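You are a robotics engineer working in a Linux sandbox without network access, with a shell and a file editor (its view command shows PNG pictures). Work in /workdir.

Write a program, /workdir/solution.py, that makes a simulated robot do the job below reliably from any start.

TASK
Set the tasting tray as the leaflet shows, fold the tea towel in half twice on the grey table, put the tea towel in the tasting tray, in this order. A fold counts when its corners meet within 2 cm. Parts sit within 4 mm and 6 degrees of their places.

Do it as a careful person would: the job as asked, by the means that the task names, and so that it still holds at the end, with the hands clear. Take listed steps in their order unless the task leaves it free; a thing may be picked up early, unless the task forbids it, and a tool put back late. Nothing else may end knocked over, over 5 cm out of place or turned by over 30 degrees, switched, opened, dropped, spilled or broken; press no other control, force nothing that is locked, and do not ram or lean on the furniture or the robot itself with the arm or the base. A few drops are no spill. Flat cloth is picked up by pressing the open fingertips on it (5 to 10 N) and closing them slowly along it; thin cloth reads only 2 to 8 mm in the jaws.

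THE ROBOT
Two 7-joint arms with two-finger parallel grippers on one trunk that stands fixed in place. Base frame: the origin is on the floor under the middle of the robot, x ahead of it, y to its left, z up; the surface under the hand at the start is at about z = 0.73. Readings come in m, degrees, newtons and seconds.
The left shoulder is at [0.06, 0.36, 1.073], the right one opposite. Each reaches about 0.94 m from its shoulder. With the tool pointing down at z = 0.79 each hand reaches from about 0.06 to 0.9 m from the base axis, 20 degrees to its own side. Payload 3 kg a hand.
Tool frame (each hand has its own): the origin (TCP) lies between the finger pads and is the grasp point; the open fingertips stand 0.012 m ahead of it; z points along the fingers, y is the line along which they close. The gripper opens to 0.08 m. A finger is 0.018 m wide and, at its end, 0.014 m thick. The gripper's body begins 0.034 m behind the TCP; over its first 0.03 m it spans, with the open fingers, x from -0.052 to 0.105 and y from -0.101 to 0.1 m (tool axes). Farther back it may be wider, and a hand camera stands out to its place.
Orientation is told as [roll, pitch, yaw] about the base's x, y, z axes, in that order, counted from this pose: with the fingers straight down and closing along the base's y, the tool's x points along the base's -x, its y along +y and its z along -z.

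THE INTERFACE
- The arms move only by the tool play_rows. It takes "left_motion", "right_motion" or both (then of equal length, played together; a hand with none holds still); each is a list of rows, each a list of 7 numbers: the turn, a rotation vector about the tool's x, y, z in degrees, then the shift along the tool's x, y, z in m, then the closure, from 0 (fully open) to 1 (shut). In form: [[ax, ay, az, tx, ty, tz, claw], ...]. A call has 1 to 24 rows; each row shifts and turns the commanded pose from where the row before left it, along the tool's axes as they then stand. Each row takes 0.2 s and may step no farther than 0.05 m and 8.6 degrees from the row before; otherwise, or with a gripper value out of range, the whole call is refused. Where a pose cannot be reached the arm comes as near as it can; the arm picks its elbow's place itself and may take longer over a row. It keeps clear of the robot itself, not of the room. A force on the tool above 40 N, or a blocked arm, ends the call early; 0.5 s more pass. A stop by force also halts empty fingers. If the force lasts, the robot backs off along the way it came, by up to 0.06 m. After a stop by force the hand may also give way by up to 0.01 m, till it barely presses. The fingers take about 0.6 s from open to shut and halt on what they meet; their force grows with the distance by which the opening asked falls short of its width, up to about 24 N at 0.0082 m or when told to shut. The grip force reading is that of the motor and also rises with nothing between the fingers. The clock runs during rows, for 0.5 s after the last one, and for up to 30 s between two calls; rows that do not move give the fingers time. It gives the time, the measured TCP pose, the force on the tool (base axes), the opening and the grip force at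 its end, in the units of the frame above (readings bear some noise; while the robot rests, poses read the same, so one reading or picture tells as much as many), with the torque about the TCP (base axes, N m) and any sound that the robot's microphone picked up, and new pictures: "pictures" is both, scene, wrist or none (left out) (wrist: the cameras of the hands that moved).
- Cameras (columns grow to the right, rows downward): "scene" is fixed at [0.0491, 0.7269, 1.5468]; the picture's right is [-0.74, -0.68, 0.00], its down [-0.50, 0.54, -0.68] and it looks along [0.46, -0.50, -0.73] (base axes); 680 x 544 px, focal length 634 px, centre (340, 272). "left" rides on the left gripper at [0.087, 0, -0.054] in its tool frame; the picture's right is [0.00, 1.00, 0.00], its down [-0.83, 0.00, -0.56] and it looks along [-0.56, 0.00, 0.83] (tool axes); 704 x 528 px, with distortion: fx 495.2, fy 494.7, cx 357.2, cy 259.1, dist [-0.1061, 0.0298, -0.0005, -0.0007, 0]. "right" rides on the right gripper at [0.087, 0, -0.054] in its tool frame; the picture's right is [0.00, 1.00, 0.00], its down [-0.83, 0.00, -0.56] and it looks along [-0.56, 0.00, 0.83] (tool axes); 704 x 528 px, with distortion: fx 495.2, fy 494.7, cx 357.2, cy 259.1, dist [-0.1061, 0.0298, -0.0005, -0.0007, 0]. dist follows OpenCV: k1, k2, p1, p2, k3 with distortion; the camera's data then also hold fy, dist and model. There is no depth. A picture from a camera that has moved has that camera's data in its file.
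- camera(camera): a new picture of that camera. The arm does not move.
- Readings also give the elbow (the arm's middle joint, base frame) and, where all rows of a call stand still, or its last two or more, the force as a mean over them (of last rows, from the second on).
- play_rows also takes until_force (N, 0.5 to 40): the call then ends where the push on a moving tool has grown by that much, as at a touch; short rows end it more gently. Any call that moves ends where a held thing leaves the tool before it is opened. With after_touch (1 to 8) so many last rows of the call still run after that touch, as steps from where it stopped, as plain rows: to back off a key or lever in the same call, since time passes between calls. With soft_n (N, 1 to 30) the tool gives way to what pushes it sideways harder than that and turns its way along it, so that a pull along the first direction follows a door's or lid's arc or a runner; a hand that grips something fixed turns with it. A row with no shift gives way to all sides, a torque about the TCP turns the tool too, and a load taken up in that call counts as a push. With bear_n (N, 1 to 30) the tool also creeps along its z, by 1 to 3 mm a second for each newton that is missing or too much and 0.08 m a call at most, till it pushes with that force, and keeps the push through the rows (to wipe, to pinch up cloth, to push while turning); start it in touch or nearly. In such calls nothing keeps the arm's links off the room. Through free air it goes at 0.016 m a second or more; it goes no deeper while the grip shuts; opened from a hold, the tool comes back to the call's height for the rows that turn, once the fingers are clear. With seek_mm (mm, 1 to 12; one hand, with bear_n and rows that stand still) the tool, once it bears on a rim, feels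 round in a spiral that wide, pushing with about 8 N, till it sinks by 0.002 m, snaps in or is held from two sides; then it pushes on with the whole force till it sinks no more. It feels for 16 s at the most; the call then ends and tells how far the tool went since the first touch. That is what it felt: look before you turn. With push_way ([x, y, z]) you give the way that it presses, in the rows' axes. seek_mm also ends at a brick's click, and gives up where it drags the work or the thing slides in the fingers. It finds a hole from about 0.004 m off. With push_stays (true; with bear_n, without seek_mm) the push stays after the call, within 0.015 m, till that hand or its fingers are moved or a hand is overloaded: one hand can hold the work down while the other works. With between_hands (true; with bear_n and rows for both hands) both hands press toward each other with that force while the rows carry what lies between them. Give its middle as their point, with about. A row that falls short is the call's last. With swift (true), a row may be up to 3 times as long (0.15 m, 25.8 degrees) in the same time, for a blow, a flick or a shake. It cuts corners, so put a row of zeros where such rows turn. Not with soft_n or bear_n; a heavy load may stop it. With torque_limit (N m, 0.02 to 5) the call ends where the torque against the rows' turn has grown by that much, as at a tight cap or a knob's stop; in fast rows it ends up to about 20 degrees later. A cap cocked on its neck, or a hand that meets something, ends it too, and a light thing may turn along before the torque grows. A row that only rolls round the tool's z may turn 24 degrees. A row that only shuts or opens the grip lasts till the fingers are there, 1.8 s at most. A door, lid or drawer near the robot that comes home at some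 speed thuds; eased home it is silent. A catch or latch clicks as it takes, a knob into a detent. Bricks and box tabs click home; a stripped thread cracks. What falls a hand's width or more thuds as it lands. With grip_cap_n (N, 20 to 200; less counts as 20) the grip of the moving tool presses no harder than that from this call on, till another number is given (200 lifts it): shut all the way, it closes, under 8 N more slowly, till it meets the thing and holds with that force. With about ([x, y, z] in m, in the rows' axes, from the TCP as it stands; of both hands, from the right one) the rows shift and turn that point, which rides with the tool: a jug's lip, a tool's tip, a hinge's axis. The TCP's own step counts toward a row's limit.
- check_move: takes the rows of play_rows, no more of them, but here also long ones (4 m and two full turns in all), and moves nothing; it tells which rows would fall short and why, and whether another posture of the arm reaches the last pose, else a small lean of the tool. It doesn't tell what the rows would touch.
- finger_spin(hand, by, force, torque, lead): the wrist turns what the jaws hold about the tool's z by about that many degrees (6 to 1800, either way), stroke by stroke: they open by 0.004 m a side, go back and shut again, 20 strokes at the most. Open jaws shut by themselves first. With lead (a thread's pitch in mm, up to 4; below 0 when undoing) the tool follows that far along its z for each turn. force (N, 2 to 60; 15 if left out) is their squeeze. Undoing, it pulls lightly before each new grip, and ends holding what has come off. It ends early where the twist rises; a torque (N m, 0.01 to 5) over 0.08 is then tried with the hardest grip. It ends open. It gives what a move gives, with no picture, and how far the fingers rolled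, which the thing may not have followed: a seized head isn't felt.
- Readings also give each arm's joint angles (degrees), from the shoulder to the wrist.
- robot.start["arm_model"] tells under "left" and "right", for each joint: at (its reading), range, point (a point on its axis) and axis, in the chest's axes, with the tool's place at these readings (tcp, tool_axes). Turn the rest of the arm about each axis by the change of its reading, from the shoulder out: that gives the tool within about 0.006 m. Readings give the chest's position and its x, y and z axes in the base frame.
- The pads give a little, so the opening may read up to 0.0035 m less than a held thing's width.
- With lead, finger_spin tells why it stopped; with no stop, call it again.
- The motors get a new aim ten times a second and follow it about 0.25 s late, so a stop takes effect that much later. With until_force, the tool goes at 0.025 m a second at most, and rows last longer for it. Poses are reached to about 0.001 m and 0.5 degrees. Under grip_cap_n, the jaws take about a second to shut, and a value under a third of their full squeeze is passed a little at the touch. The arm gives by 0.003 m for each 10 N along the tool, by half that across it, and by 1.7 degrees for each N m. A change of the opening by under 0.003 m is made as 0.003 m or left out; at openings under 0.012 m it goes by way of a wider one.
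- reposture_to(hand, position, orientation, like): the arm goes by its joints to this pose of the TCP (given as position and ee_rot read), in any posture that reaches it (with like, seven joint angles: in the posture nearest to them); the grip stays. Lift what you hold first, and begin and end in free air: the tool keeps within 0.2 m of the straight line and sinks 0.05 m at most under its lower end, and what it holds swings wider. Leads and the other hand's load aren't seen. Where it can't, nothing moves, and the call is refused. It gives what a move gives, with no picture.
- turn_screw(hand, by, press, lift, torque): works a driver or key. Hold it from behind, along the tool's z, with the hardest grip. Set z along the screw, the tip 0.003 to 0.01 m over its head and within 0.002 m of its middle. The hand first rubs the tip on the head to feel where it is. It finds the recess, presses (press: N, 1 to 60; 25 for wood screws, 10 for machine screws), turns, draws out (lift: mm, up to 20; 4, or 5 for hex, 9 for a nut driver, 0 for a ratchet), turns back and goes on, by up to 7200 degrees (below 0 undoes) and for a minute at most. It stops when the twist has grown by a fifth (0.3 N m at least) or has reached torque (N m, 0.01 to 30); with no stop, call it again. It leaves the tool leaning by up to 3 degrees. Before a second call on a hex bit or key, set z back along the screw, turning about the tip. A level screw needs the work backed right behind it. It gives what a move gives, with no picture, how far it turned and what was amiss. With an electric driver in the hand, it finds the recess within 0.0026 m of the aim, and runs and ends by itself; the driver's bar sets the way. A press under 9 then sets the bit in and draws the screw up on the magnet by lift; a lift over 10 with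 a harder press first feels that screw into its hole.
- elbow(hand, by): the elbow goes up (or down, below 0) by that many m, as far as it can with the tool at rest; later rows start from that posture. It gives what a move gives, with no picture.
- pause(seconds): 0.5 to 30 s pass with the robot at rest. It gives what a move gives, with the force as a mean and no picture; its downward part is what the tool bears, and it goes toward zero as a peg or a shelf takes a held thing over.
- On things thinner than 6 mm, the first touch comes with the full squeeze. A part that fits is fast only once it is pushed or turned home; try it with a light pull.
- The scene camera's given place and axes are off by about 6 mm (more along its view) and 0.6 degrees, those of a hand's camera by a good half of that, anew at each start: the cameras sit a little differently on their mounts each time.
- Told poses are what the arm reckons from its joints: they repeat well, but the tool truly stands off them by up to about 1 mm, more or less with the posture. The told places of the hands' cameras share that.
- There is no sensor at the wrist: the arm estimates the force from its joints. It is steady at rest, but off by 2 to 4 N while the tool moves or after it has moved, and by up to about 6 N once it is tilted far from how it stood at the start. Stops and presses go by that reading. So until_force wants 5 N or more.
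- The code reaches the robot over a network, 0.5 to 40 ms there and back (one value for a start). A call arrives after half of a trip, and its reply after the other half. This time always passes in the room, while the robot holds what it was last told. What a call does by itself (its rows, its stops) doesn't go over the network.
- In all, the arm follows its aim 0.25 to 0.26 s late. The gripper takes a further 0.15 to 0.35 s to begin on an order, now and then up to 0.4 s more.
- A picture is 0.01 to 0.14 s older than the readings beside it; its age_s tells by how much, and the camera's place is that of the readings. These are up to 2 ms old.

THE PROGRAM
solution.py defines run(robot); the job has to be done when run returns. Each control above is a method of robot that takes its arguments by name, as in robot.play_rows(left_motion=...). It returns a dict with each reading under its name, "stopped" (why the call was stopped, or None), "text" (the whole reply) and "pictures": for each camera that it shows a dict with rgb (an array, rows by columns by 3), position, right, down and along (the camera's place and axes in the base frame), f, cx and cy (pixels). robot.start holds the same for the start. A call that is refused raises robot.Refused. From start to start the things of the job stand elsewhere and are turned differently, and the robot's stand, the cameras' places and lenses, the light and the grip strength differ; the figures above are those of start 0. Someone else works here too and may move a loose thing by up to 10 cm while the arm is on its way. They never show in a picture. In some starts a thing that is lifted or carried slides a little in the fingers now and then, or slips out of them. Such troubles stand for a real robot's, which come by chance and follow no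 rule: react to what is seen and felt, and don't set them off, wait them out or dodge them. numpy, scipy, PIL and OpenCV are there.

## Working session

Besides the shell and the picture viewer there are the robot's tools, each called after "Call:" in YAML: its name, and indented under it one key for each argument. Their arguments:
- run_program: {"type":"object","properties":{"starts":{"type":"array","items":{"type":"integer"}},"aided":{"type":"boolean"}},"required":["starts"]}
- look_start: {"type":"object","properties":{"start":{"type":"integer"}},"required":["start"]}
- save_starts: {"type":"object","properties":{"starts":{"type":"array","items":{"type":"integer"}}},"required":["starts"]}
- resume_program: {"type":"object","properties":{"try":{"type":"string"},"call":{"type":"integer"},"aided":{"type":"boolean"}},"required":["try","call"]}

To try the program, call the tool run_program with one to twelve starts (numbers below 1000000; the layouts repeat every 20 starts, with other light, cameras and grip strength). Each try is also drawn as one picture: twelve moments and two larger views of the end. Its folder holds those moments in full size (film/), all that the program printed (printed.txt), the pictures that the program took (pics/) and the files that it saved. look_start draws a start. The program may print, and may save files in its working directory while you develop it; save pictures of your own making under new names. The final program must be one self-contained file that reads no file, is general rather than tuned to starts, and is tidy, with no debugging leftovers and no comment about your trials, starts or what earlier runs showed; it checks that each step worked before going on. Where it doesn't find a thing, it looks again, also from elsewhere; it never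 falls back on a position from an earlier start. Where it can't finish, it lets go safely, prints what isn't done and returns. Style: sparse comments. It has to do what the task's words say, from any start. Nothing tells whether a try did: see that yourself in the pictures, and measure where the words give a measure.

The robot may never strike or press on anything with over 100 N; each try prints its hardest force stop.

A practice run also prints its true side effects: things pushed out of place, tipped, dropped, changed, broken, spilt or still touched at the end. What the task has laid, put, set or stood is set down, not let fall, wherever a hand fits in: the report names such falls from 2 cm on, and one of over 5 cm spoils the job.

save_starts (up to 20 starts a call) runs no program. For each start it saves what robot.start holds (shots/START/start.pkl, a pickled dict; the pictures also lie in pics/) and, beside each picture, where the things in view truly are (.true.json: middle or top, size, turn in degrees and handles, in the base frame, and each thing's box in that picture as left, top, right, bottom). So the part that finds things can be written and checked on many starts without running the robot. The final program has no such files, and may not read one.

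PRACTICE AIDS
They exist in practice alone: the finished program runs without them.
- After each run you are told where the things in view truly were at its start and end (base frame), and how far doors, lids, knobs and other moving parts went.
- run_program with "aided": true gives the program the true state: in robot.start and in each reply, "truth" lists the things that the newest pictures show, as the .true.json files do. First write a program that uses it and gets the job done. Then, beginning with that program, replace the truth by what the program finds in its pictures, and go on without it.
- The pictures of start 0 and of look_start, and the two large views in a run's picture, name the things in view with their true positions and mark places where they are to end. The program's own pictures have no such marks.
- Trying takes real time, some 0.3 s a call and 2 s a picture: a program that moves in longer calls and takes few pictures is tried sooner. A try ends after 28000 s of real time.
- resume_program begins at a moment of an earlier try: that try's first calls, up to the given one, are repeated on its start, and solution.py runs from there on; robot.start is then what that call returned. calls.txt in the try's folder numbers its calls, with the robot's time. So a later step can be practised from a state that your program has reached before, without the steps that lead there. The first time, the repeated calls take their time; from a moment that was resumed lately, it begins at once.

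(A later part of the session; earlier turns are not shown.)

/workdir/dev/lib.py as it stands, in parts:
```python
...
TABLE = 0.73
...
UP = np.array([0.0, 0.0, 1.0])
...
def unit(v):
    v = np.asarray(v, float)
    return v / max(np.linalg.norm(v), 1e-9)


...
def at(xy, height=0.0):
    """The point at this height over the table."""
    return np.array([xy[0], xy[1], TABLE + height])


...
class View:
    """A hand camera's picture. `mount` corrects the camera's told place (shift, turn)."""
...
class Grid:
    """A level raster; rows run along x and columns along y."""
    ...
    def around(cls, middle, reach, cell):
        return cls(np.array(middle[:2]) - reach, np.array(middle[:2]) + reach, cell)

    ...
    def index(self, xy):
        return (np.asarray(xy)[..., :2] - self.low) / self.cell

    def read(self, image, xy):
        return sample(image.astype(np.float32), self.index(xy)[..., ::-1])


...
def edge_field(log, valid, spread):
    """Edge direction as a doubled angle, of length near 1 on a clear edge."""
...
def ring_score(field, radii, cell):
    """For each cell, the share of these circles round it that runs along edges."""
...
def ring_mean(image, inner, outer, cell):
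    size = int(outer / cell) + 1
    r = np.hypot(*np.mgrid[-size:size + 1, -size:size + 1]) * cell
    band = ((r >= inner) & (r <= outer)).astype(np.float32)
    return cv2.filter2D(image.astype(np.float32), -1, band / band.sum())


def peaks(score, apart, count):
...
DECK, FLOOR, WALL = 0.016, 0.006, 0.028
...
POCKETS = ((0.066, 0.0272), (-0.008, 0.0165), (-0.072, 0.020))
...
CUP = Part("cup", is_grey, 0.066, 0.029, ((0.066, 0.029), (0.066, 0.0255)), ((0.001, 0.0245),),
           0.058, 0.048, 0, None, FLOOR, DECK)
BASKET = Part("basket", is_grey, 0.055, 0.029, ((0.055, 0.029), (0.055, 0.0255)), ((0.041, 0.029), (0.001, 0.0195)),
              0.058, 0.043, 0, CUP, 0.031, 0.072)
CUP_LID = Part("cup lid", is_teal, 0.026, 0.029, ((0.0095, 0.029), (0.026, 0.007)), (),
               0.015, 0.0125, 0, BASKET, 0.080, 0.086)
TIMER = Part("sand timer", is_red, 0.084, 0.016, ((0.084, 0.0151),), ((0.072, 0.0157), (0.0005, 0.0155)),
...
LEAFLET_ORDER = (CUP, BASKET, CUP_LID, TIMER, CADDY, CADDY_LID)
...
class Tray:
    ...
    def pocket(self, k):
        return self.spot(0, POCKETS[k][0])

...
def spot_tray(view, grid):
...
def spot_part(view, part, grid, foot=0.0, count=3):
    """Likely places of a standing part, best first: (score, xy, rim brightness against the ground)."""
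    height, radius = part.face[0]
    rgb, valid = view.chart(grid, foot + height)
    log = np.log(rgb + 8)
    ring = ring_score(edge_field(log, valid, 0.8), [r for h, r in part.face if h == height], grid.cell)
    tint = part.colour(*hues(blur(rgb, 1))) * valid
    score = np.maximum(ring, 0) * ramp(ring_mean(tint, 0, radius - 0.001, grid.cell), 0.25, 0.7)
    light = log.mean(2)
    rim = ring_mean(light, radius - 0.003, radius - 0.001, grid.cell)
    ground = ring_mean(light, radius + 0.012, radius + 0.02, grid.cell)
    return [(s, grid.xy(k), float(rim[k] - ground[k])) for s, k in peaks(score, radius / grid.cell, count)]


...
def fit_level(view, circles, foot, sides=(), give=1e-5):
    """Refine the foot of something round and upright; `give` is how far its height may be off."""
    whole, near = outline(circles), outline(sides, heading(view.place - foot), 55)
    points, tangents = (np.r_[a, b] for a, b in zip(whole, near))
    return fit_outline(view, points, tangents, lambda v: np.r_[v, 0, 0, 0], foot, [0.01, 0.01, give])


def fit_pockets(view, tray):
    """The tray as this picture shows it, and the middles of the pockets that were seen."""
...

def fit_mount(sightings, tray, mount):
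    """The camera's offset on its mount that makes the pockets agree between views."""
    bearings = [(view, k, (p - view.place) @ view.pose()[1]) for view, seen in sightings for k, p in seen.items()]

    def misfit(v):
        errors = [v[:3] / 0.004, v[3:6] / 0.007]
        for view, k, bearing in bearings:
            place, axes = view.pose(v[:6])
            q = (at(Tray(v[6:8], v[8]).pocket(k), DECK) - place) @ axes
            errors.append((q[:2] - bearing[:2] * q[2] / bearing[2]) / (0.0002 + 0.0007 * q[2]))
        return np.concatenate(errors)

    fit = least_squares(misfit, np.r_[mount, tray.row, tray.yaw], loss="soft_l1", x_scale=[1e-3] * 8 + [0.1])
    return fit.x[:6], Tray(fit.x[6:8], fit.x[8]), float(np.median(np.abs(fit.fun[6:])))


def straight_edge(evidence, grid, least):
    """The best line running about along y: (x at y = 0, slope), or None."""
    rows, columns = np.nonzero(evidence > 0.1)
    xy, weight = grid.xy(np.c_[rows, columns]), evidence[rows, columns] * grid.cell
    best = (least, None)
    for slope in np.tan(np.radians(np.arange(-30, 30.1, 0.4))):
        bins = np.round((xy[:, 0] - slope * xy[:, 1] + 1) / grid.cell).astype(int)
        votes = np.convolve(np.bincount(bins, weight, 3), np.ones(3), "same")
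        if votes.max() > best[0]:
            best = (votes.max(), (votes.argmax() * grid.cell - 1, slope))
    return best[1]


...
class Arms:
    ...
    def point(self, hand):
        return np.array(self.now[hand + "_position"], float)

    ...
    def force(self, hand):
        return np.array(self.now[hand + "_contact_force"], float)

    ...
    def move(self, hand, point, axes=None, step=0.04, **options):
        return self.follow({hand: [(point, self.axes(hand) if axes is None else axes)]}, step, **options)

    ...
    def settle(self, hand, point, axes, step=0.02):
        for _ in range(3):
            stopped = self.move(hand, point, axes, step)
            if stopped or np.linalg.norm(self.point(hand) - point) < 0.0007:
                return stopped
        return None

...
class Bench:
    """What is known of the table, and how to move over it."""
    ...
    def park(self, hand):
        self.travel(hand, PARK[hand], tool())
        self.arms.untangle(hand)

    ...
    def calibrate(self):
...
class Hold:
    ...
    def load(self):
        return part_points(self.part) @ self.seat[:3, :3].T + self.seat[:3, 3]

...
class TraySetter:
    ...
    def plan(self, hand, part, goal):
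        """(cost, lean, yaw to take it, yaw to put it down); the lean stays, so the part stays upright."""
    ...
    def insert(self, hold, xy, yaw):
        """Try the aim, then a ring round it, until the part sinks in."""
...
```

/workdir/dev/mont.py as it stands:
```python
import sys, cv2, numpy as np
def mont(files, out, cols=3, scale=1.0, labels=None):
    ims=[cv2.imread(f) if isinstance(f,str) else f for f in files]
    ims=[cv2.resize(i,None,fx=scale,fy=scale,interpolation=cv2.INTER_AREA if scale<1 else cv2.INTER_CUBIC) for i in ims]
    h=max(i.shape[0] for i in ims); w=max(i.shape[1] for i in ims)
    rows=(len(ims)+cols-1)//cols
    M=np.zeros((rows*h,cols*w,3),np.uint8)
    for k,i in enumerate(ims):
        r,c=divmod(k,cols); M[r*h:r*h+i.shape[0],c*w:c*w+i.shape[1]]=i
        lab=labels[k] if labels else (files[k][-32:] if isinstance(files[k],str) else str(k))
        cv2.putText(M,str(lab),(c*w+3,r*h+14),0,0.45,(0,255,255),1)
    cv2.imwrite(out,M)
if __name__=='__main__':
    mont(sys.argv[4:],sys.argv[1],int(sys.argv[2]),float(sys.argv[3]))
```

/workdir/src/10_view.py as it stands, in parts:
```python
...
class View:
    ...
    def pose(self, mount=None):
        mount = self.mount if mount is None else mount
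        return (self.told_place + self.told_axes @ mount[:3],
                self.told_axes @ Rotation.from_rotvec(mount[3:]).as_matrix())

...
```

```bash
cd /workdir && cat > dev/dbg.py <<'EOF'


import time as _time, pickle as _pickle
_log = open("log.txt", "w", buffering=1)
_trace = open("trace.txt", "w", buffering=1)
_t0 = _time.time()
_n = [0, 0.0]
np.set_printoptions(suppress=True, linewidth=200, legacy="1.25")
def note(*a):
    print("%4.0f %4.0f #%d" % (_time.time() - _t0, _n[1], _n[0]), *a, file=_log)
class Traced:
    def __init__(self, robot):
        self._r = robot; self.start = robot.start; self.Refused = robot.Refused; self.truth = {}
        self._see(robot.start)
    def _see(self, r):
        for t in r.get("truth") or []:
            if "centre" in t or t["name"] not in self.truth: self.truth[t["name"]] = t
    def __getattr__(self, name):
        f = getattr(self._r, name)
        def g(**k):
            r = f(**k); _n[0] += 1; _n[1] = r.get("time", _n[1]); self._see(r)
            s = "#%d %.1f %s " % (_n[0], _n[1], name)
            for h in ("left", "right"):
                if h + "_motion" in k:
                    m = np.array(k[h + "_motion"])
                    s += "%s[%d %s c%.2f] p%s r%s f%s w%.4f g%.0f " % (h[0].upper(), len(m), (m[:, 3:6].sum(0) * 1e3).round(1), m[-1, 6], np.array(r[h + "_position"]), np.array(r[h + "_ee_rot"]), np.array(r[h + "_contact_force"]), r[h + "_gripper_width"], r[h + "_grip_force"])
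            s += str({a: b for a, b in k.items() if "motion" not in a and a != "pictures"}) + " " + str(r.get("stopped") or "")
            extra = [l for l in r.get("text", "").splitlines() if not l.startswith(("left_", "right_", "time", "chest", "stopped"))]
            print(s, *([] if name == "camera" else extra), file=_trace)
            return r
        return g
EOF
cat > dev/r1.py <<'EOF'
def run(robot):
    bench = Bench(Traced(robot))
    try:
        bench.park("left")
        bench.calibrate()
        TraySetter(bench).run()
        bench.park("right")
        note("DONE", bench.near_edge, bench.leaflet)
    except Trouble as t:
        note("TROUBLE", t)
EOF
cat > dev/e6.py <<'EOF'
def run(robot):
    robot = Traced(robot)
    A = Arms(robot); h = "right"
    p, R = A.pose(h)
    p = p - 0.011 * UP
    for off in ([0, 0], [0.002, 0], [0, 0.0025], [-0.003, -0.002]):
        A.settle(h, p + np.r_[off, 0], R, 0.01)
        A.now = robot.play_rows(right_motion=[[0, 0, 0, 0, 0, 0, 1]] * 3, bear_n=8, seek_mm=5, push_way=(R.T @ -UP).tolist(), pictures="wrist")
        note(off, ((A.point(h) - p) * 1e3).round(1), A.force(h), A.now["stopped"], robot.truth.get("tasting cup"), robot.truth.get("tasting tray")["centre"])
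        A.move(h, A.point(h) + UP * 0.02, R, 0.01)
EOF
./mk dev/dbg.py dev/e6.py
```

```text
(no output)
```

Call:
resume_program:
  try: "runs/007_start0"
  call: 27
  aided: true

```text
start 0: the program ran to its end; ended at 90 s after 17 calls; force stops 0; side effects: tasting cup is still touched; picture: runs/008_start0/film.png
truly, at the start (base frame, m): tasting cup middle [0.674, 0.085, 0.763], turned 1.0 degrees; infuser basket middle [0.557, -0.083, 0.757], turned -113.0 degrees; cup lid middle [0.757, -0.098, 0.743], turned 113.0 degrees; sand timer middle [0.636, -0.038, 0.772], turned -11.0 degrees; leaf caddy middle [0.549, 0.002, 0.753], turned -152.0 degrees; caddy lid middle [0.564, 0.078, 0.742], turned -95.0 degrees; tea towel middle [0.613, 0.258, 0.751], its own corners [[0.491, 0.207, 0.733], [0.583, 0.197, 0.731], [0.695, 0.37, 0.733], [0.676, 0.229, 0.745]], 19% lying open; grey table top [0.73, 0.065, 0.73], turned -90.0 degrees; tasting tray top [0.693, -0.265, 0.736], turned -90.0 degrees; tasting tray middle [0.645, -0.265, 0.744], turned -90.0 degrees; tasting tray leaflet middle [0.913, 0.095, 0.863], turned -90.0 degrees
truly, at the end (base frame, m): tasting cup middle [0.508, -0.207, 0.786], turned -3.0 degrees; infuser basket middle [0.557, -0.083, 0.757], turned -113.0 degrees; cup lid middle [0.757, -0.098, 0.743], turned 113.0 degrees; sand timer middle [0.636, -0.038, 0.772], turned -11.0 degrees; leaf caddy middle [0.549, 0.002, 0.753], turned -152.0 degrees; caddy lid middle [0.564, 0.078, 0.742], turned -95.0 degrees; tea towel middle [0.613, 0.258, 0.751], its own corners [[0.491, 0.207, 0.733], [0.583, 0.197, 0.731], [0.695, 0.37, 0.733], [0.676, 0.229, 0.745]], 19% lying open; grey table top [0.73,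 0.065, 0.73], turned -90.0 degrees; tasting tray top [0.695, -0.269, 0.736], turned -89.0 degrees; tasting tray middle [0.647, -0.27, 0.744], turned -89.0 degrees
```

```bash
cd /workdir && cut -c1-420 runs/008_start0/trace.txt; cut -c1-400 runs/008_start0/log.txt; ls runs/008_start0/pics runs/007_start0/pics | head -60
```

```text
#1 38.7 play_rows R[2 [ 1.7  0.  10.9] c1.00] p[ 0.5096 -0.1983  0.8096] r[ 0.  -9.1 -0.3] f[-0.1 -1.9 -0.9] w0.0587 g24 {}  right joints allow a turn about the tool's z of: [150.0, -280.0]
#2 39.5 play_rows R[1 [0.7 0.3 0.3] c1.00] p[ 0.5095 -0.1981  0.8092] r[ 0.1 -9.1 -0.3] f[ 1.  -2.  -0.5] w0.0587 g24 {}  right joints allow a turn about the tool's z of: [150.0, -280.0]
#3 44.6 play_rows R[3 [0. 0. 0.] c1.00] p[ 0.5079 -0.1991  0.7985] r[-0.1 -9.1 -0.3] f[-0.8 -0.3  1.5] w0.0587 g24 {'bear_n': 8, 'seek_mm': 5, 'push_way': [0.15815806725448353, 0.0, 0.9874138067509114]} stopped in row 3 (right hand): it sank and bears again, or is held from two sides; the commanded pose is now the measured one right joints allow a turn about the tool's z of: [150.0, -280.0] the right tool went since 
#4 45.8 play_rows R[3 [ -3.2  -0.  -19.7] c1.00] p[ 0.5075 -0.199   0.819 ] r[-0.1 -9.  -0.3] f[ 0.  -0.2 -2.8] w0.0587 g24 {}  right joints allow a turn about the tool's z of: [150.0, -280.0]
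#5 46.8 play_rows R[2 [-1.9  1.  10.2] c1.00] p[ 0.5116 -0.1976  0.8093] r[-0.1 -9.  -0.3] f[ 0.4 -0.9 -1.1] w0.0587 g24 {}  right joints allow a turn about the tool's z of: [150.0, -280.0]
#6 47.5 play_rows R[1 [ 0.6 -0.4  0. ] c1.00] p[ 0.5114 -0.1979  0.8089] r[-0.1 -9.  -0.3] f[ 0.3 -0.8 -1.2] w0.0587 g24 {}  right joints allow a turn about the tool's z of: [150.0, -280.0]
#7 55.2 play_rows R[3 [0. 0. 0.] c1.00] p[ 0.5062 -0.1961  0.8017] r[-0.8 -9.2  0.5] f[-1.3 -0.9  0.1] w0.0587 g24 {'bear_n': 8, 'seek_mm': 5, 'push_way': [0.15815806725448353, 0.0, 0.9874138067509114]} stopped in row 3 (right hand): it sank and bears again, or is held from two sides; the commanded pose is now the measured one right joints allow a turn about the tool's z of: [150.0, -280.0] the right tool went since 
#8 56.4 play_rows R[3 [ -3.2  -0.2 -19.7] c1.00] p[ 0.5058 -0.1966  0.8211] r[-0.1 -9.3 -0.2] f[-0.1 -0.8 -2.1] w0.0587 g24 {}  right joints allow a turn about the tool's z of: [140.0, -280.0]
#9 57.3 play_rows R[2 [-1.2  1.1 12.3] c1.00] p[ 0.5095 -0.1948  0.8095] r[-0.1 -9.3 -0.2] f[-0.5 -1.4 -1.7] w0.0587 g23 {}  right joints allow a turn about the tool's z of: [150.0, -280.0]
#10 58.1 play_rows R[1 [ 0.5 -0.7  0.2] c1.00] p[ 0.5086 -0.1963  0.8099] r[ 0.3 -8.9 -0.7] f[-0.8 -1.2 -0.2] w0.0587 g24 {}  right joints allow a turn about the tool's z of: [150.0, -280.0]
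#11 58.8 play_rows R[1 [-0.3  0.8  0.8] c1.00] p[ 0.5094 -0.1954  0.8091] r[ 0.3 -8.9 -0.2] f[-1.1 -0.5 -1.3] w0.0587 g24 {}  right joints allow a turn about the tool's z of: [150.0, -280.0]
#12 68.1 play_rows R[3 [0. 0. 0.] c1.00] p[ 0.509  -0.1988  0.7999] r[ 0.2 -8.8 -0.5] f[-0.7  0.   0.2] w0.0585 g24 {'bear_n': 8, 'seek_mm': 5, 'push_way': [0.15815806725448353, 0.0, 0.9874138067509114]} stopped in row 3 (right hand): it sank and bears again, or is held from two sides; the commanded pose is now the measured one right joints allow a turn about the tool's z of: [150.0, -280.0] the right tool went since
#13 69.2 play_rows R[3 [ -3.1   0.  -19.8] c1.00] p[ 0.5084 -0.1987  0.8195] r[-0.2 -9.2 -0.4] f[ 0.1 -0.8 -1.8] w0.0585 g23 {}  right joints allow a turn about the tool's z of: [150.0, -280.0]
#14 70.2 play_rows R[2 [ 4.  -1.3  9.8] c1.00] p[ 0.5061 -0.1999  0.8099] r[ 0.1 -9.5  0. ] f[-0.5  0.4 -0.5] w0.0585 g24 {}  right joints allow a turn about the tool's z of: [150.0, -280.0]
#15 70.9 play_rows R[1 [ 0.2 -0.1  0.7] c1.00] p[ 0.5062 -0.2001  0.8088] r[ 0.1 -8.8 -0.5] f[-0.6 -0.3 -1.8] w0.0585 g24 {}  right joints allow a turn about the tool's z of: [150.0, -280.0]
#16 88.9 play_rows R[3 [0. 0. 0.] c1.00] p[ 0.5077 -0.2048  0.7972] r[ 0.5 -9.  -1.3] f[3.2 2.6 6.6] w0.0578 g22 {'bear_n': 8, 'seek_mm': 5, 'push_way': [0.15815806725448353, 0.0, 0.9874138067509114]}  right joints allow a turn about the tool's z of: [150.0, -280.0] the right tool went since the first touch: [0.0009, -0.0048, -0.0031]
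#17 90.1 play_rows R[3 [ -3.1   0.1 -19.8] c1.00] p[ 0.5055 -0.207   0.8143] r[-0.5 -8.6 -0.1] f[-0.2 -0.1 -2.4] w0.0578 g22 {}  right joints allow a turn about the tool's z of: [150.0, -280.0]
  26   45 #3 [0, 0] [ -1.1  -1.1 -10.7] [-0.8 -0.3  1.5] stopped in row 3 (right hand): it sank and bears again, or is held from two sides; the commanded pose is now the measured one {'name': 'tasting cup', 'centre': [0.509, -0.199, 0.769], 'size': [0.059, 0.058, 0.066], 'yaw': -9.0, 'tilt': 0, 'foot_top_z': [0.736, 0.802]} [0.646, -0.265, 0.744]
  35   55 #7 [0.002, 0] [-2.8  1.9 -7.5] [-1.3 -0.9  0.1] stopped in row 3 (right hand): it sank and bears again, or is held from two sides; the commanded pose is now the measured one {'name': 'tasting cup', 'centre': [0.509, -0.197, 0.773], 'size': [0.059, 0.058, 0.066], 'yaw': -8.0, 'tilt': 4, 'foot_top_z': [0.737, 0.808]} [0.647, -0.263, 0.744]
  46   68 #12 [0, 0.0025] [ 0.  -0.8 -9.3] [-0.7  0.   0.2] stopped in row 3 (right hand): it sank and bears again, or is held from two sides; the commanded pose is now the measured one {'name': 'tasting cup', 'centre': [0.513, -0.199, 0.772], 'size': [0.059, 0.058, 0.066], 'yaw': -8.0, 'tilt': 7, 'foot_top_z': [0.735, 0.808]} [0.652, -0.265, 0.744]
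  63   89 #16 [-0.003, -0.002] [ -1.3  -6.8 -12. ] [3.2 2.6 6.6] None {'name': 'tasting cup', 'centre': [0.51, -0.205, 0.769], 'size': [0.059, 0.058, 0.066], 'yaw': -4.0, 'tilt': 0, 'foot_top_z': [0.736, 0.802]} [0.648, -0.269, 0.744]
runs/007_start0/pics:
000_left.json
000_left.png
000_right.json
000_right.png
000_scene.json
000_scene.png
003_right.json
003_right.png
006_right.json
006_right.png
008_right.json
008_right.png
011_right.json
011_right.png
013_right.json
013_right.png
016_right.json
016_right.png
019_right.json
019_right.png
021_right.json
021_right.png
027_right.json
027_right.png
031_right.json
031_right.png
033_right.json
033_right.png
037_right.json
037_right.png
043_right.json
043_right.png
050_right.json
050_right.png
057_right.json
057_right.png
065_right.json
065_right.png
070_right.json
070_right.png
076_right.json
076_right.png
082_right.json
082_right.png
090_right.json
090_right.png
096_right.json
096_right.png
100_right.json
100_right.png
107_right.json
107_right.png

runs/008_start0/pics:
034_right.json
034_right.png
037_right.json
037_right.png
042_right.json
```

```bash
cd /workdir && python3 - <<'EOF'
import sys,cv2,numpy as np
sys.path.insert(0,'dev')
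from mont import mont
ims=[cv2.imread(f'runs/007_start2/pics/{f}') for f in sorted(__import__('os').listdir('runs/007_start2/pics')) if f.endswith('right.png')]
print(len(ims))
mont(ims[7:19],'view/a.png',4,0.6)
EOF
```

```text
36
```

View /workdir/view/a.png

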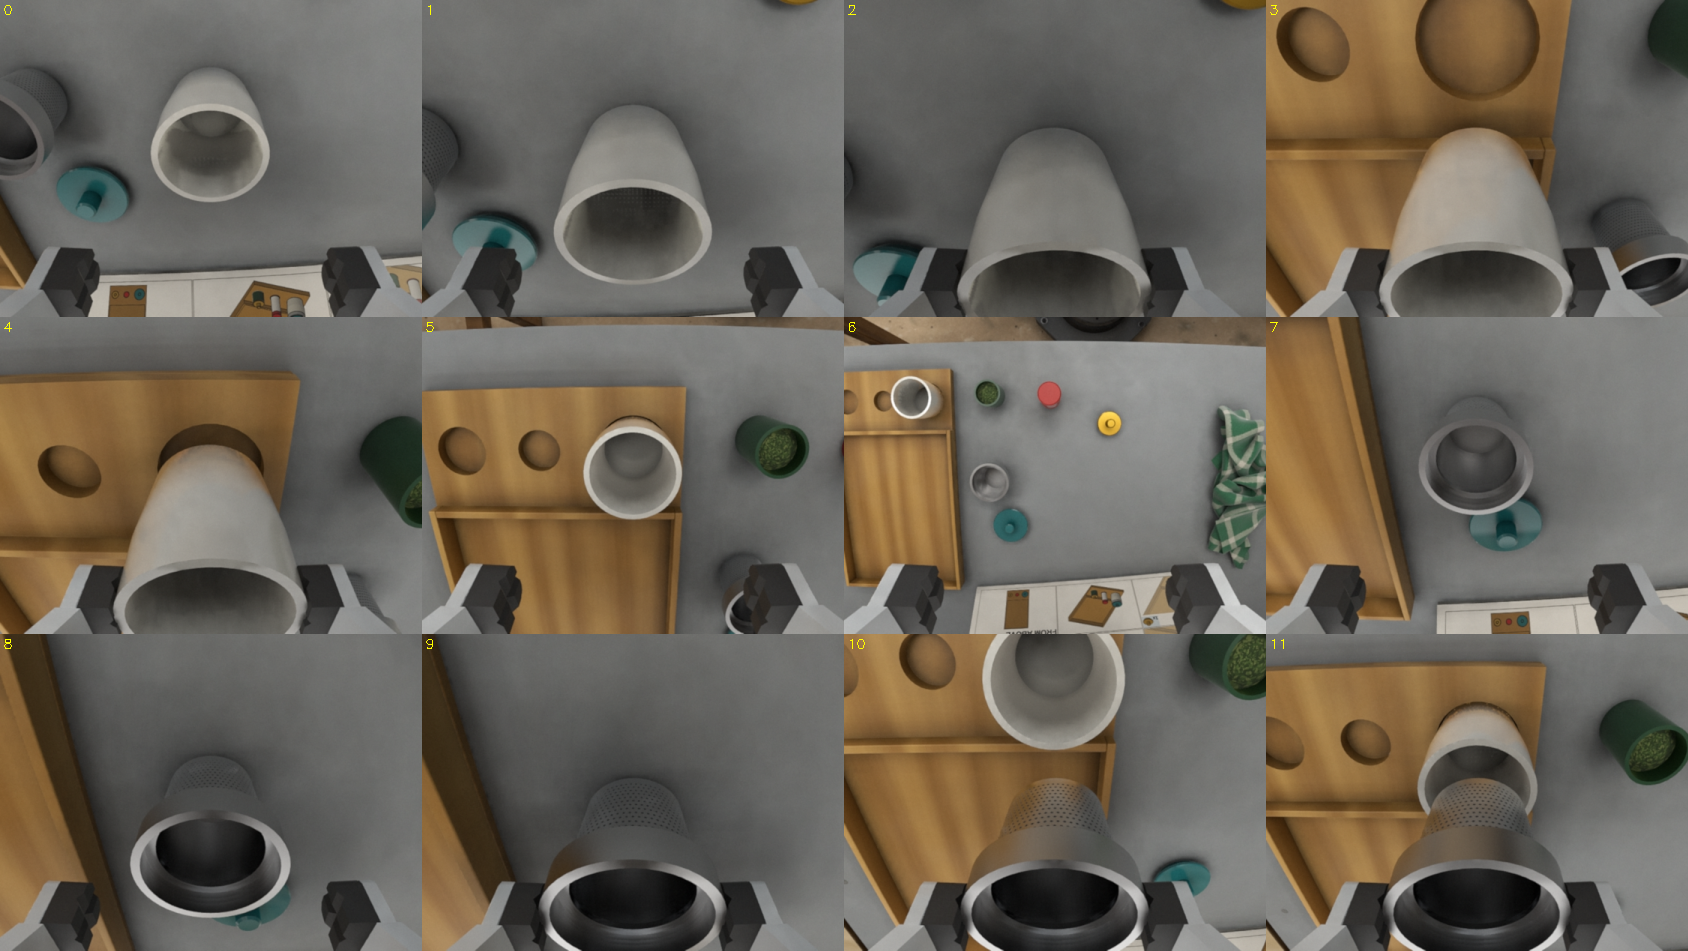

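```bash
cd /workdir && cat > dev/t4.py <<'EOF'
import pickle,sys,time,json,glob
sys.path.insert(0,'/workdir/dev')
from lib import *
import lib
np.set_printoptions(precision=2,suppress=True,linewidth=220)
names=['tasting cup','infuser basket','cup lid','sand timer','leaf caddy','caddy lid']
class R: pass
for s in range(20):
    th={}
    for f in glob.glob(f'/workdir/shots/{s}/pics/*.true.json'):
        j=json.load(open(f)); j=j if isinstance(j,list) else j.get('things',j)
        for t in j:
            if 'centre' in t or 'middle' in t: th[t['name']]=t
    r=R(); r.start=pickle.load(open(f'/workdir/shots/{s}/start.pkl','rb'))
    b=Bench(r)
    if 'tasting tray' not in th: print(s,'no tray'); continue
    tc=np.array(th['tasting tray']['centre'][:2]); b.tray=Tray(tc-[0.137,0],0.0)
    b.leaflet=(th['tasting tray leaflet']['centre'][0]-0.094 if 'tasting tray leaflet' in th else tc[0]+0.175,0)
    for n,p in zip(names,LEAFLET_ORDER):
        if n in th: b.loose[p]=at(th[n]['centre'])
    T=TraySetter(b); o=[]
    for p in LEAFLET_ORDER:
        if p in b.loose:
            c=T.plan('right',p,at(b.tray.pocket(p.pocket),p.seat)); o.append('%.1f/%d/%d/%d'%c); del b.loose[p]
        else: o.append('-')
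        b.seated.append(p)
    print(s,tc,*o)
EOF
time python3 dev/t4.py
```

```text
0 [ 0.65 -0.27] 0.3/0/10/0 0.1/0/-20/0 0.1/0/0/0 0.2/0/0/-50 0.6/10/20/-60 0.2/0/0/70
1 [ 0.55 -0.41] 0.2/0/0/0 0.2/0/0/0 0.2/0/20/0 0.3/0/0/-50 0.5/10/0/-60 0.2/0/0/70
2 [ 0.59 -0.41] 0.0/0/0/0 0.1/0/0/0 0.0/0/0/0 0.2/0/0/-50 0.7/10/50/-60 0.2/0/0/70
3 [ 0.59 -0.32] 0.1/0/20/0 0.0/0/0/0 0.4/-10/0/0 0.2/0/0/-50 0.5/10/0/-60 0.2/0/0/70
4 [ 0.55 -0.32] 0.0/0/0/0 0.0/0/0/0 0.0/0/0/0 0.4/0/0/-50 0.5/10/0/-60 0.4/0/0/70
5 [ 0.65 -0.32] 0.0/0/0/0 0.0/0/0/0 0.1/0/30/0 0.2/0/0/-50 0.7/-18/0/50 0.2/0/0/70
6 [ 0.65 -0.41] 0.1/0/-30/0 0.1/0/0/0 0.1/0/30/0 0.2/0/0/-50 0.6/10/0/-60 0.4/0/40/70
7 [ 0.55 -0.32] 0.2/0/-40/0 0.2/0/20/0 0.0/0/0/0 0.4/0/0/-50 0.5/10/0/-60 0.4/0/0/70
8 [ 0.59 -0.32] 0.0/0/0/0 0.0/0/0/0 0.0/0/0/0 0.2/0/0/-50 0.5/10/0/-60 0.2/0/0/70
9 [ 0.49 -0.32] 0.4/10/0/0 0.5/10/-50/0 0.4/10/-10/0 0.8/18/0/-50 0.7/18/0/-50 0.6/18/0/-30
10 [ 0.59 -0.36] 0.0/0/0/0 0.0/0/0/0 0.0/0/0/0 0.3/0/0/-50 0.5/10/0/-60 0.2/0/0/70
11 [ 0.45 -0.32] 0.7/26/0/0 1.2/18/-10/10 0.7/26/0/0 1.4/26/0/-40 1.1/26/0/-40 0.9/26/0/-30
12 [ 0.65 -0.32] 0.0/0/-10/0 0.0/0/0/0 0.8/-10/10/0 0.2/0/0/-50 0.5/10/0/-60 0.2/0/0/70
13 [ 0.59 -0.47] 0.0/0/0/0 0.1/0/0/0 0.0/0/0/0 0.2/0/0/-50 0.5/10/0/-60 0.2/0/0/70
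14 [ 0.59 -0.47] 0.0/0/0/0 0.0/0/0/0 0.0/0/0/0 0.2/0/0/-50 0.5/10/0/-60 0.2/0/0/70
15 [ 0.65 -0.41] 0.1/0/-20/0 0.1/0/0/0 0.2/0/50/0 0.2/0/0/-50 0.8/10/-70/-60 0.2/0/0/70
16 [ 0.69 -0.36] 0.0/0/0/0 0.0/0/0/0 0.2/0/-60/0 0.3/0/0/-50 0.5/10/0/-60 0.3/0/-30/70
17 [ 0.65 -0.47] 0.0/0/0/0 0.0/0/0/0 0.1/0/-30/0 0.2/0/0/-50 0.7/10/0/-60 0.2/0/0/70
18 [ 0.55 -0.32] 0.1/0/0/0 0.1/0/-10/0 0.0/0/0/0 0.4/0/0/-50 0.9/10/100/-60 0.4/0/0/70
19 [ 0.65 -0.41] 0.0/0/10/0 0.0/0/0/0 0.0/0/0/0 0.3/0/-20/-50 0.5/10/0/-60 0.3/0/0/70
real	0m15.357s
user	0m15.241s
sys	0m0.104s
```

```bash
cd /workdir && python3 - <<'EOF'
import re
s=open('src/20_parts.py').read()
s=s.replace("0.058, 0.043, 0, CUP, 0.031, 0.072)","0.058, 0.043, 0, CUP, 0.030, 0.072)")
s=s.replace("0.015, 0.0125, 0, BASKET, 0.080, 0.086)","0.015, 0.0125, 0, BASKET, 0.078, 0.085)")
a=s.index("def fit_mount"); b=s.index("def straight_edge")
s=s[:a]+'''def fit_part(view, part, foot, reach=0.045):
    """The foot of the part near this place and at its height, or None."""
    score, xy = spot_part(view, part, Grid.around(foot, reach, 0.0007), foot[2] - TABLE, 1)[0]
    found, share = fit_level(view, part.face, np.r_[xy, foot[2]])
    return found if score > 0.22 and share > 0.5 else None


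def locate(views, part, foot):
    """The foot of an upright part from two views, its height included, or None."""
    rise = UP * part.face[0][0]
    for reach in (0.045, 0.035):
        feet = [fit_part(view, part, foot, reach) for view in views]
        if any(f is None for f in feet):
            return None
        rays = [unit(f + rise - view.place) for f, view in zip(feet, views)]
        across = [np.eye(3) - np.outer(ray, ray) for ray in rays]
        foot = np.linalg.solve(sum(across), sum(a @ view.place for a, view in zip(across, views))) - rise
    return foot


def fit_mount(sightings, mount, known=None):
    """The camera's offset on its mount that makes marks of known height agree between views."""
    bearings = [(view, key, (p - view.place) @ view.pose()[1]) for view, seen in sightings for key, p in seen.items()]
    marks = {key: p for _, seen in sightings for key, p in seen.items()}
    anchors = np.array([(known or marks)[key][:2] for key in marks]).ravel()

    def misfit(v):
        places = {key: np.r_[xy, p[2]] for (key, p), xy in zip(marks.items(), v[6:].reshape(-1, 2))}
        errors = []
        for view, key, bearing in bearings:
            place, axes = view.pose(v[:6])
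            q = (places[key] - place) @ axes
            errors.append((q[:2] - bearing[:2] * q[2] / bearing[2]) / (0.0002 + 0.0007 * q[2]))
        return np.r_[np.ravel(errors), v[:3] / 0.004, v[3:6] / 0.007, (v[6:] - anchors) / (0.002 if known else 0.05)]

    fit = least_squares(misfit, np.r_[mount, anchors], loss="soft_l1", x_scale=1e-3)
    return fit.x[:6], float(np.median(np.abs(fit.fun[:2 * len(bearings)])))


'''+s[b:]
s=s.replace('''    """Likely places of a standing part, best first: (score, xy, rim brightness against the ground)."""''','''    """Likely places of a standing part, best first: (score, xy)."""''')
s=s.replace('''    light = log.mean(2)
    rim = ring_mean(light, radius - 0.003, radius - 0.001, grid.cell)
    ground = ring_mean(light, radius + 0.012, radius + 0.02, grid.cell)
    return [(s, grid.xy(k), float(rim[k] - ground[k])) for s, k in peaks(score, radius / grid.cell, count)]
''','''    return [(s, grid.xy(k)) for s, k in peaks(score, radius / grid.cell, count)]
''')
s=s.replace('''    log = np.log(rgb + 8)
    ring = ring_score(edge_field(log, valid, 0.8), [r for h''','''    ring = ring_score(edge_field(np.log(rgb + 8), valid, 0.8), [r for h''')
open('src/20_parts.py','w').write(s)
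EOF
./mk; cat > dev/t3.py <<'EOF'
import pickle,sys,time
sys.path.insert(0,'/workdir/dev')
from lib import *
np.set_printoptions(precision=1,suppress=True,linewidth=220)
for s in range(12):
    D=pickle.load(open(f'/workdir/runs/004_start{s}/views.pkl','rb'))
    th={t['name']:t for d in D for t in d[4] if 'centre' in t}
    V=[View(d[1],d[2],d[3],0.08,np.zeros(6)) for d in D]
    tc=np.array(th['tasting tray']['centre'][:2])
    sc,tr=spot_tray(V[0],Grid((0.2,-0.6),(0.85,0.25),0.001))
    S=[(v,fit_pockets(v,tr)[1]) for v in [V[0]]+V[2:6]]
    m,mis=fit_mount(S,np.zeros(6))
    for v in V: v.mount=m
    tr=fit_pockets(V[0],tr)[0]
    print(s,[len(x) for _,x in S],m*1e3,(tr.row-tc+[0.137,0])*1e3,'%.1f %.2f'%(tr.yaw,mis))
    o=[]
    for k,(n,p) in enumerate(zip(['tasting cup','infuser basket','cup lid','sand timer','leaf caddy','caddy lid'],LEAFLET_ORDER)):
        tp=np.array(th[n]['centre'][:2]); v=V[6+k]
        f=fit_part(v,p,at(tp))
        g=locate([v,V[1]],p,at(tp))
        o.append(None if f is None else np.r_[f[:2]-tp,99e-3 if g is None else g[2]-TABLE]*1e3)
    print('     ',*o)
EOF
python3 dev/t3.py
```

```text
0 [3, 3, 3, 3, 3] [-1.5 -2.4 -1.8 -5.6 -3.   9.4] [ 1.  -0.4] -0.3 0.37
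      [  1.7  -0.7 -10.4] [ 1.2 -0.9 -0.4] [ 1.5 -0.1 24.8] [-0.2 -2.3  0. ] [ 1.1 -1.7 -0.6] [ 1.5 -1.  -3.2]
1 [3, 3, 3, 3, 3] [ 2.  -4.2 -3.5 -2.2  2.8 -2.5] [-1.5  1.4] 0.4 0.11
      [-2.3  0.8 -0.9] [-2.1  0.9 -1.1] [-1.8  1.  -2.8] [-3.4  1.1 -3.8] [-1.8  0.3  0.3] [-1.1  1.   3.8]
2 [3, 3, 3, 3, 3] [ 1.6 -1.1  1.5  3.6  3.8 -4.6] [0.3 1.5] 0.3 0.17
      [-0.6  0.9  0.2] [-0.4  1.5 -0.3] [ 0.9  1.3 -2.2] [-1.5  0.7 99. ] [0.1 0.8 0.1] [1.1 0.8 4.6]
3 [3, 3, 3, 3, 3] [ 0.9  0.9 -3.2  1.2 -1.2 -3.6] [ 0.4 -0.2] -0.1 0.23
      [ 0.3 -1.1  0.2] [-0.5 -0.1  1.1] [ 0.3 -0.6 -0. ] [-1.4 -0.5  1.3] [ 0.6 -0.8 -0.2] [ 0.8 -0.8  0. ]
4 [3, 3, 3, 3, 3] [ 2.9  6.8  3.8 -9.3  4.4  0.5] [ 0.9 -1.1] -0.0 0.25
      [-0.2 -0.7  2.4] [ 0.1 -1.2 99. ] [ 1.1 -1.3  0.5] [-0.8 -0.7 -0.4] [ 1.2 -1.3 -0.9] [ 1.5 -1.3  4.1]
5 [3, 3, 3, 3, 3] [ 3.6  3.1  3.4 -0.5 -3.2 -0.4] [0.7 1. ] -0.1 0.11
      [-0.3  0.8  0.2] None [1.3 1.  3.2] [ 1.7  1.  -0.3] [  1.2   2.  -24.2] [1.4 0.5 0.2]
6 [3, 3, 3, 3, 3] [ 0.1  1.5  3.9 -2.7  0.7 -1.8] [-1.1 -0.2] 0.1 0.33
      [-2.4 -0.5 -0. ] [-1.3  0.   0.9] [ 0.4  0.2 99. ] [-2.4 -0.4 -0.3] [-0.3 -0.   1. ] [-1.1 -1.1  0.2]
7 [3, 2, 2, 1, 1] [  4.8   0.2  -2.1   3.  -14.6  -0.3] [0.1 0.9] -0.4 0.25
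      [ 0.8  2.6 -7.1] [2.1 2.2 0.3] [-0.2  2.  -1.7] [-1.5  2.6 -2.5] [-0.2  1.9  1.2] [ 1.4  2.3 19.5]
8 [3, 3, 3, 3, 3] [ 4.5 -1.5 -0.2  2.  -0.   1.9] [ 0.4 -0. ] 0.2 0.13
      [-1.1 -1.3  0.3] [-0.4 -1.2 -3. ] [ 0.3 -0.3 -2.4] [-1.7 -0.8 -1.8] [ 0.7 -0.4 -0.2] [ 1.5 -0.8  7.2]
9 [3, 3, 2, 3, 1] [ 1.9  2.4 -3.4 -4.2 -2.7 -1.2] [-0.8  0.3] -0.6 0.20
      [-0.9  1.4  5.6] [-1.2  1.   1.4] [-1.4  1.1 -1.3] [-1.8  0.6 -0.6] [-0.3  0.9  1. ] [-0.3  0.6 -3.6]
10 [3, 3, 3, 3, 3] [ 1.4 -2.3  0.5  0.5 -2.1 -1.2] [-1.6 -0.8] 0.2 0.16
      [-2.1 -2.2 -0.1] [-2.3 -1.5 -2.3] [-1.5 -1.2 -2. ] [-3.2 -1.4 64.7] [-0.8 -1.5  0.6] [-1.4 -1.4  0.4]
11 [3, 3, 3, 3, 3] [ -0.6  -0.1   2.4 -12.9  -3.9  -2.6] [-1.6  1.6] -0.0 0.17
      None [0.3 0.8 1. ] [0.4 0.3 0.9] [-3.7  1.8 -2.7] [-0.4  0.7  0.1] [-1.   1.1  0.2]
```

```bash
cd /workdir && cat > /tmp/d.py <<'EOF'
import pickle,sys,time
sys.path.insert(0,'/workdir/dev')
from lib import *
from mont import mont
ims=[]
for s in range(12):
    D=pickle.load(open(f'/workdir/runs/004_start{s}/views.pkl','rb'))
    th={t['name']:t for d in D for t in d[4] if 'centre' in t}
    V=[View(d[1],d[2],d[3],0.08,np.zeros(6)) for d in D]
    o=[]
    for k,(n,p) in enumerate(zip(['tasting cup','infuser basket','cup lid','sand timer','leaf caddy','caddy lid'],LEAFLET_ORDER)):
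        tp=np.array(th[n]['centre'][:2]); v=V[6+k]
        sc,xy=spot_part(v,p,Grid.around(tp,0.045,0.0007),0,1)[0]
        f,sh=fit_level(v,p.face,at(xy))
        o.append('%.2f/%.2f'%(sc,sh))
    ims.append(V[7].rgb[...,::-1].astype(np.uint8))
    print(s,*o)
mont(ims,'view/a.png',4,0.5)
EOF
python3 /tmp/d.py
```

```text
0 0.86/0.98 0.72/0.81 0.83/0.74 0.91/0.58 0.86/0.95 0.94/0.93
1 0.90/1.00 0.83/0.97 0.90/0.74 0.88/1.00 0.89/0.98 0.97/0.85
2 0.85/0.61 0.70/0.51 0.82/0.81 0.89/0.57 0.87/0.54 0.95/0.83
3 0.86/1.00 0.89/0.97 0.90/0.71 0.84/0.97 0.86/0.93 0.97/0.77
4 0.86/0.99 0.87/0.91 0.88/0.78 0.89/0.88 0.93/1.00 0.95/0.89
5 0.76/0.53 0.73/0.49 0.84/0.94 0.93/0.85 0.85/0.57 0.94/0.88
6 0.88/0.60 0.69/0.60 0.78/0.85 0.84/0.49 0.77/0.65 0.94/0.73
7 0.63/0.58 0.65/0.56 0.85/0.90 0.83/0.96 0.76/0.61 0.96/0.90
8 0.85/0.99 0.75/0.46 0.87/0.82 0.87/0.65 0.84/0.71 0.96/0.75
9 0.82/1.00 0.62/0.60 0.89/0.72 0.92/0.99 0.80/0.68 0.97/0.72
10 0.77/0.56 0.68/0.55 0.85/0.88 0.81/0.58 0.84/0.62 0.94/0.69
11 0.00/0.00 0.57/0.69 0.84/0.88 0.82/0.64 0.75/0.74 0.92/0.78
```

View /workdir/view/a.png

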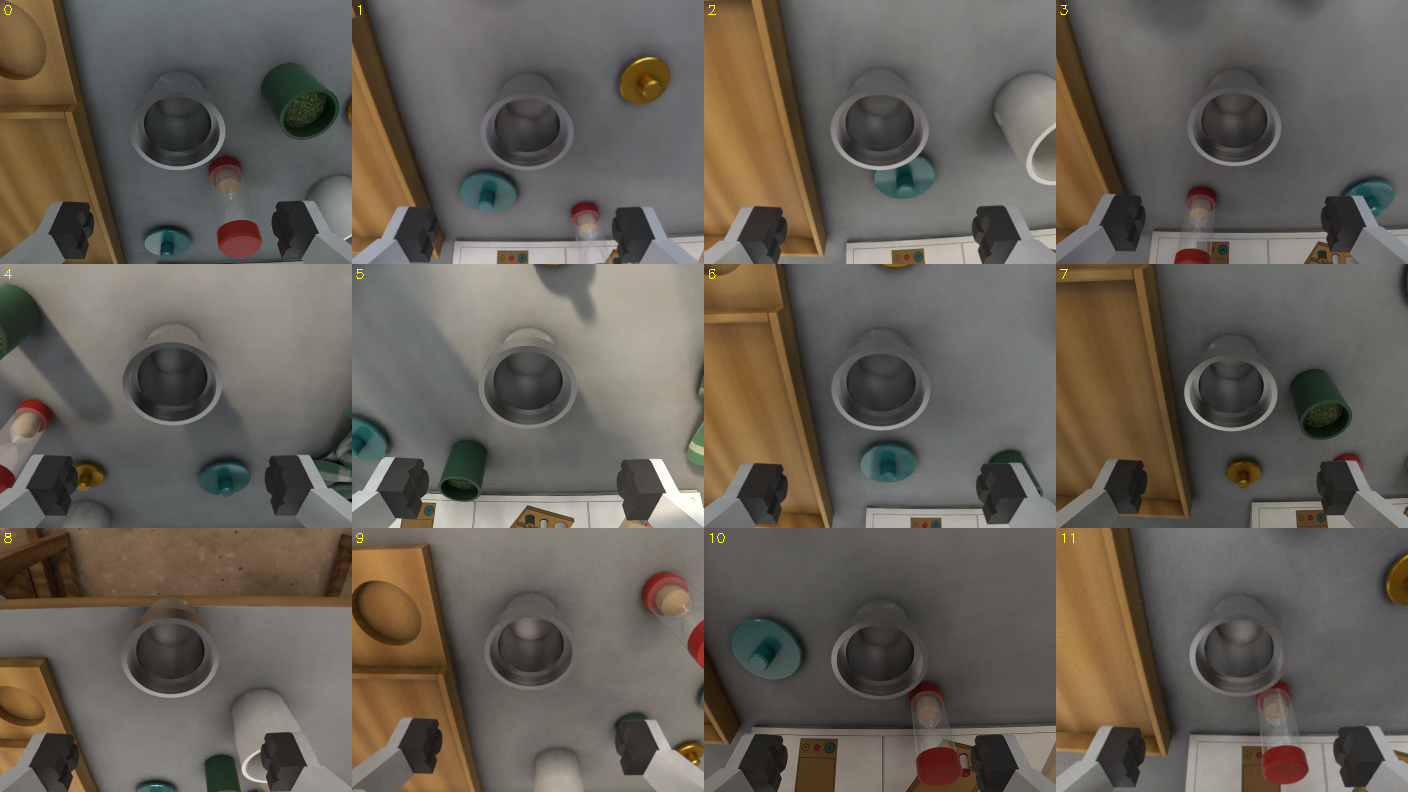

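```bash
cd /workdir && cat > /tmp/d.py <<'EOF'
import pickle,sys,time
sys.path.insert(0,'/workdir/dev')
from lib import *
np.set_printoptions(precision=2,suppress=True,linewidth=220)
res={}
for s in range(12):
    if s==7: continue
    D=pickle.load(open(f'/workdir/runs/004_start{s}/views.pkl','rb'))
    th={t['name']:t for d in D for t in d[4] if 'centre' in t}
    V=[View(d[1],d[2],d[3],0.08,np.zeros(6)) for d in D]
    sc,tr=spot_tray(V[0],Grid((0.2,-0.6),(0.85,0.25),0.001))
    m,mis=fit_mount([(v,fit_pockets(v,tr)[1]) for v in [V[0]]+V[2:6]],np.zeros(6))
    for v in V: v.mount=m
    for k,(n,p) in enumerate(zip(['tasting cup','infuser basket','cup lid','sand timer','leaf caddy','caddy lid'],LEAFLET_ORDER)):
        tp=np.array(th[n]['centre'][:2]); v=V[6+k]
        sc,xy=spot_part(v,p,Grid.around(tp,0.045,0.0007),0,1)[0]
        if sc<0.3: continue
        f,sh=fit_level(v,p.face,at(xy),give=0.01)
        # apparent radius of each circle at nominal height
        f0=fit_level(v,p.face,at(xy))[0]
        for j,(h,r) in enumerate(p.face):
            g,sh=fit_level(v,[(h,r)],f,give=0.02)
            c=g+UP*h; t=(TABLE+h-v.place[2])/(c[2]-v.place[2]); c0=v.place+t*(c-v.place)
            res.setdefault((n,j,h,r),[]).append([r*t*1e3,*((c0[:2]-f0[:2])*1e3),*((c0[:2]-tp)*1e3),sh])
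    for j,(_,r) in enumerate(POCKETS):
        v=V[3]; tr2,seen=fit_pockets(v,tr)
        if j in seen:
            g,sh=fit_level(v,[(DECK,r)],seen[j]-UP*DECK,give=0.02); t=(TABLE+DECK-v.place[2])/(g[2]+DECK-v.place[2])
            res.setdefault(('pocket',j,DECK,r),[]).append([r*t*1e3,0,0,0,0,sh])
for k,v in res.items(): print(k,np.median(v,0),np.std(v,0))
EOF
python3 /tmp/d.py
```

```text
('tasting cup', 0, 0.066, 0.029) [29.69  1.29 -0.02  0.51 -0.62  1.  ] [0.16 0.76 0.04 1.07 1.11 0.02]
('tasting cup', 1, 0.066, 0.0255) [26.11  1.28 -0.02  0.5  -0.61  1.  ] [0.17 0.75 0.05 1.07 1.11 0.01]
('infuser basket', 0, 0.055, 0.029) [29.59  0.73 -0.01 -0.1  -0.1   0.96] [0.19 0.52 0.26 0.97 1.16 0.06]
('infuser basket', 1, 0.055, 0.0255) [26.04  0.57 -0.03 -0.13 -0.09  0.9 ] [0.18 0.51 0.31 0.94 1.19 0.03]
('cup lid', 0, 0.0095, 0.029) [29.42 -0.11  0.07 -0.29  0.02  1.  ] [0.14 0.4  0.2  1.13 0.9  0.02]
('cup lid', 1, 0.026, 0.007) [ 7.88 -0.82  0.06 -0.85  0.19  0.92] [0.16 0.3  0.21 1.1  0.94 0.07]
('sand timer', 0, 0.084, 0.0151) [15.71  0.31  0.01 -1.31 -0.43  0.99] [0.3  0.2  0.18 1.48 1.11 0.02]
('leaf caddy', 0, 0.046, 0.0193) [19.52  0.02 -0.    0.16  0.11  0.97] [0.15 0.12 0.06 0.97 1.12 0.02]
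('leaf caddy', 1, 0.046, 0.0163) [16.86  0.06  0.01  0.16  0.13  0.99] [0.14 0.13 0.06 0.97 1.13 0.01]
('caddy lid', 0, 0.008, 0.0191) [19.59  0.32  0.03  0.97 -0.6   1.  ] [0.11 0.25 0.16 1.12 1.01 0.  ]
('caddy lid', 1, 0.024, 0.006) [ 5.6  -0.06  0.02  0.61 -0.82  0.97] [0.39 0.61 0.2  1.46 0.97 0.1 ]
('pocket', 0, 0.016, 0.0272) [27.24  0.    0.    0.    0.    1.  ] [0.18 0.   0.   0.   0.   0.  ]
('pocket', 1, 0.016, 0.0165) [16.51  0.    0.    0.    0.    1.  ] [0.11 0.   0.   0.   0.   0.  ]
('pocket', 2, 0.016, 0.02) [20.05  0.    0.    0.    0.    1.  ] [0.1 0.  0.  0.  0.  0. ]
```

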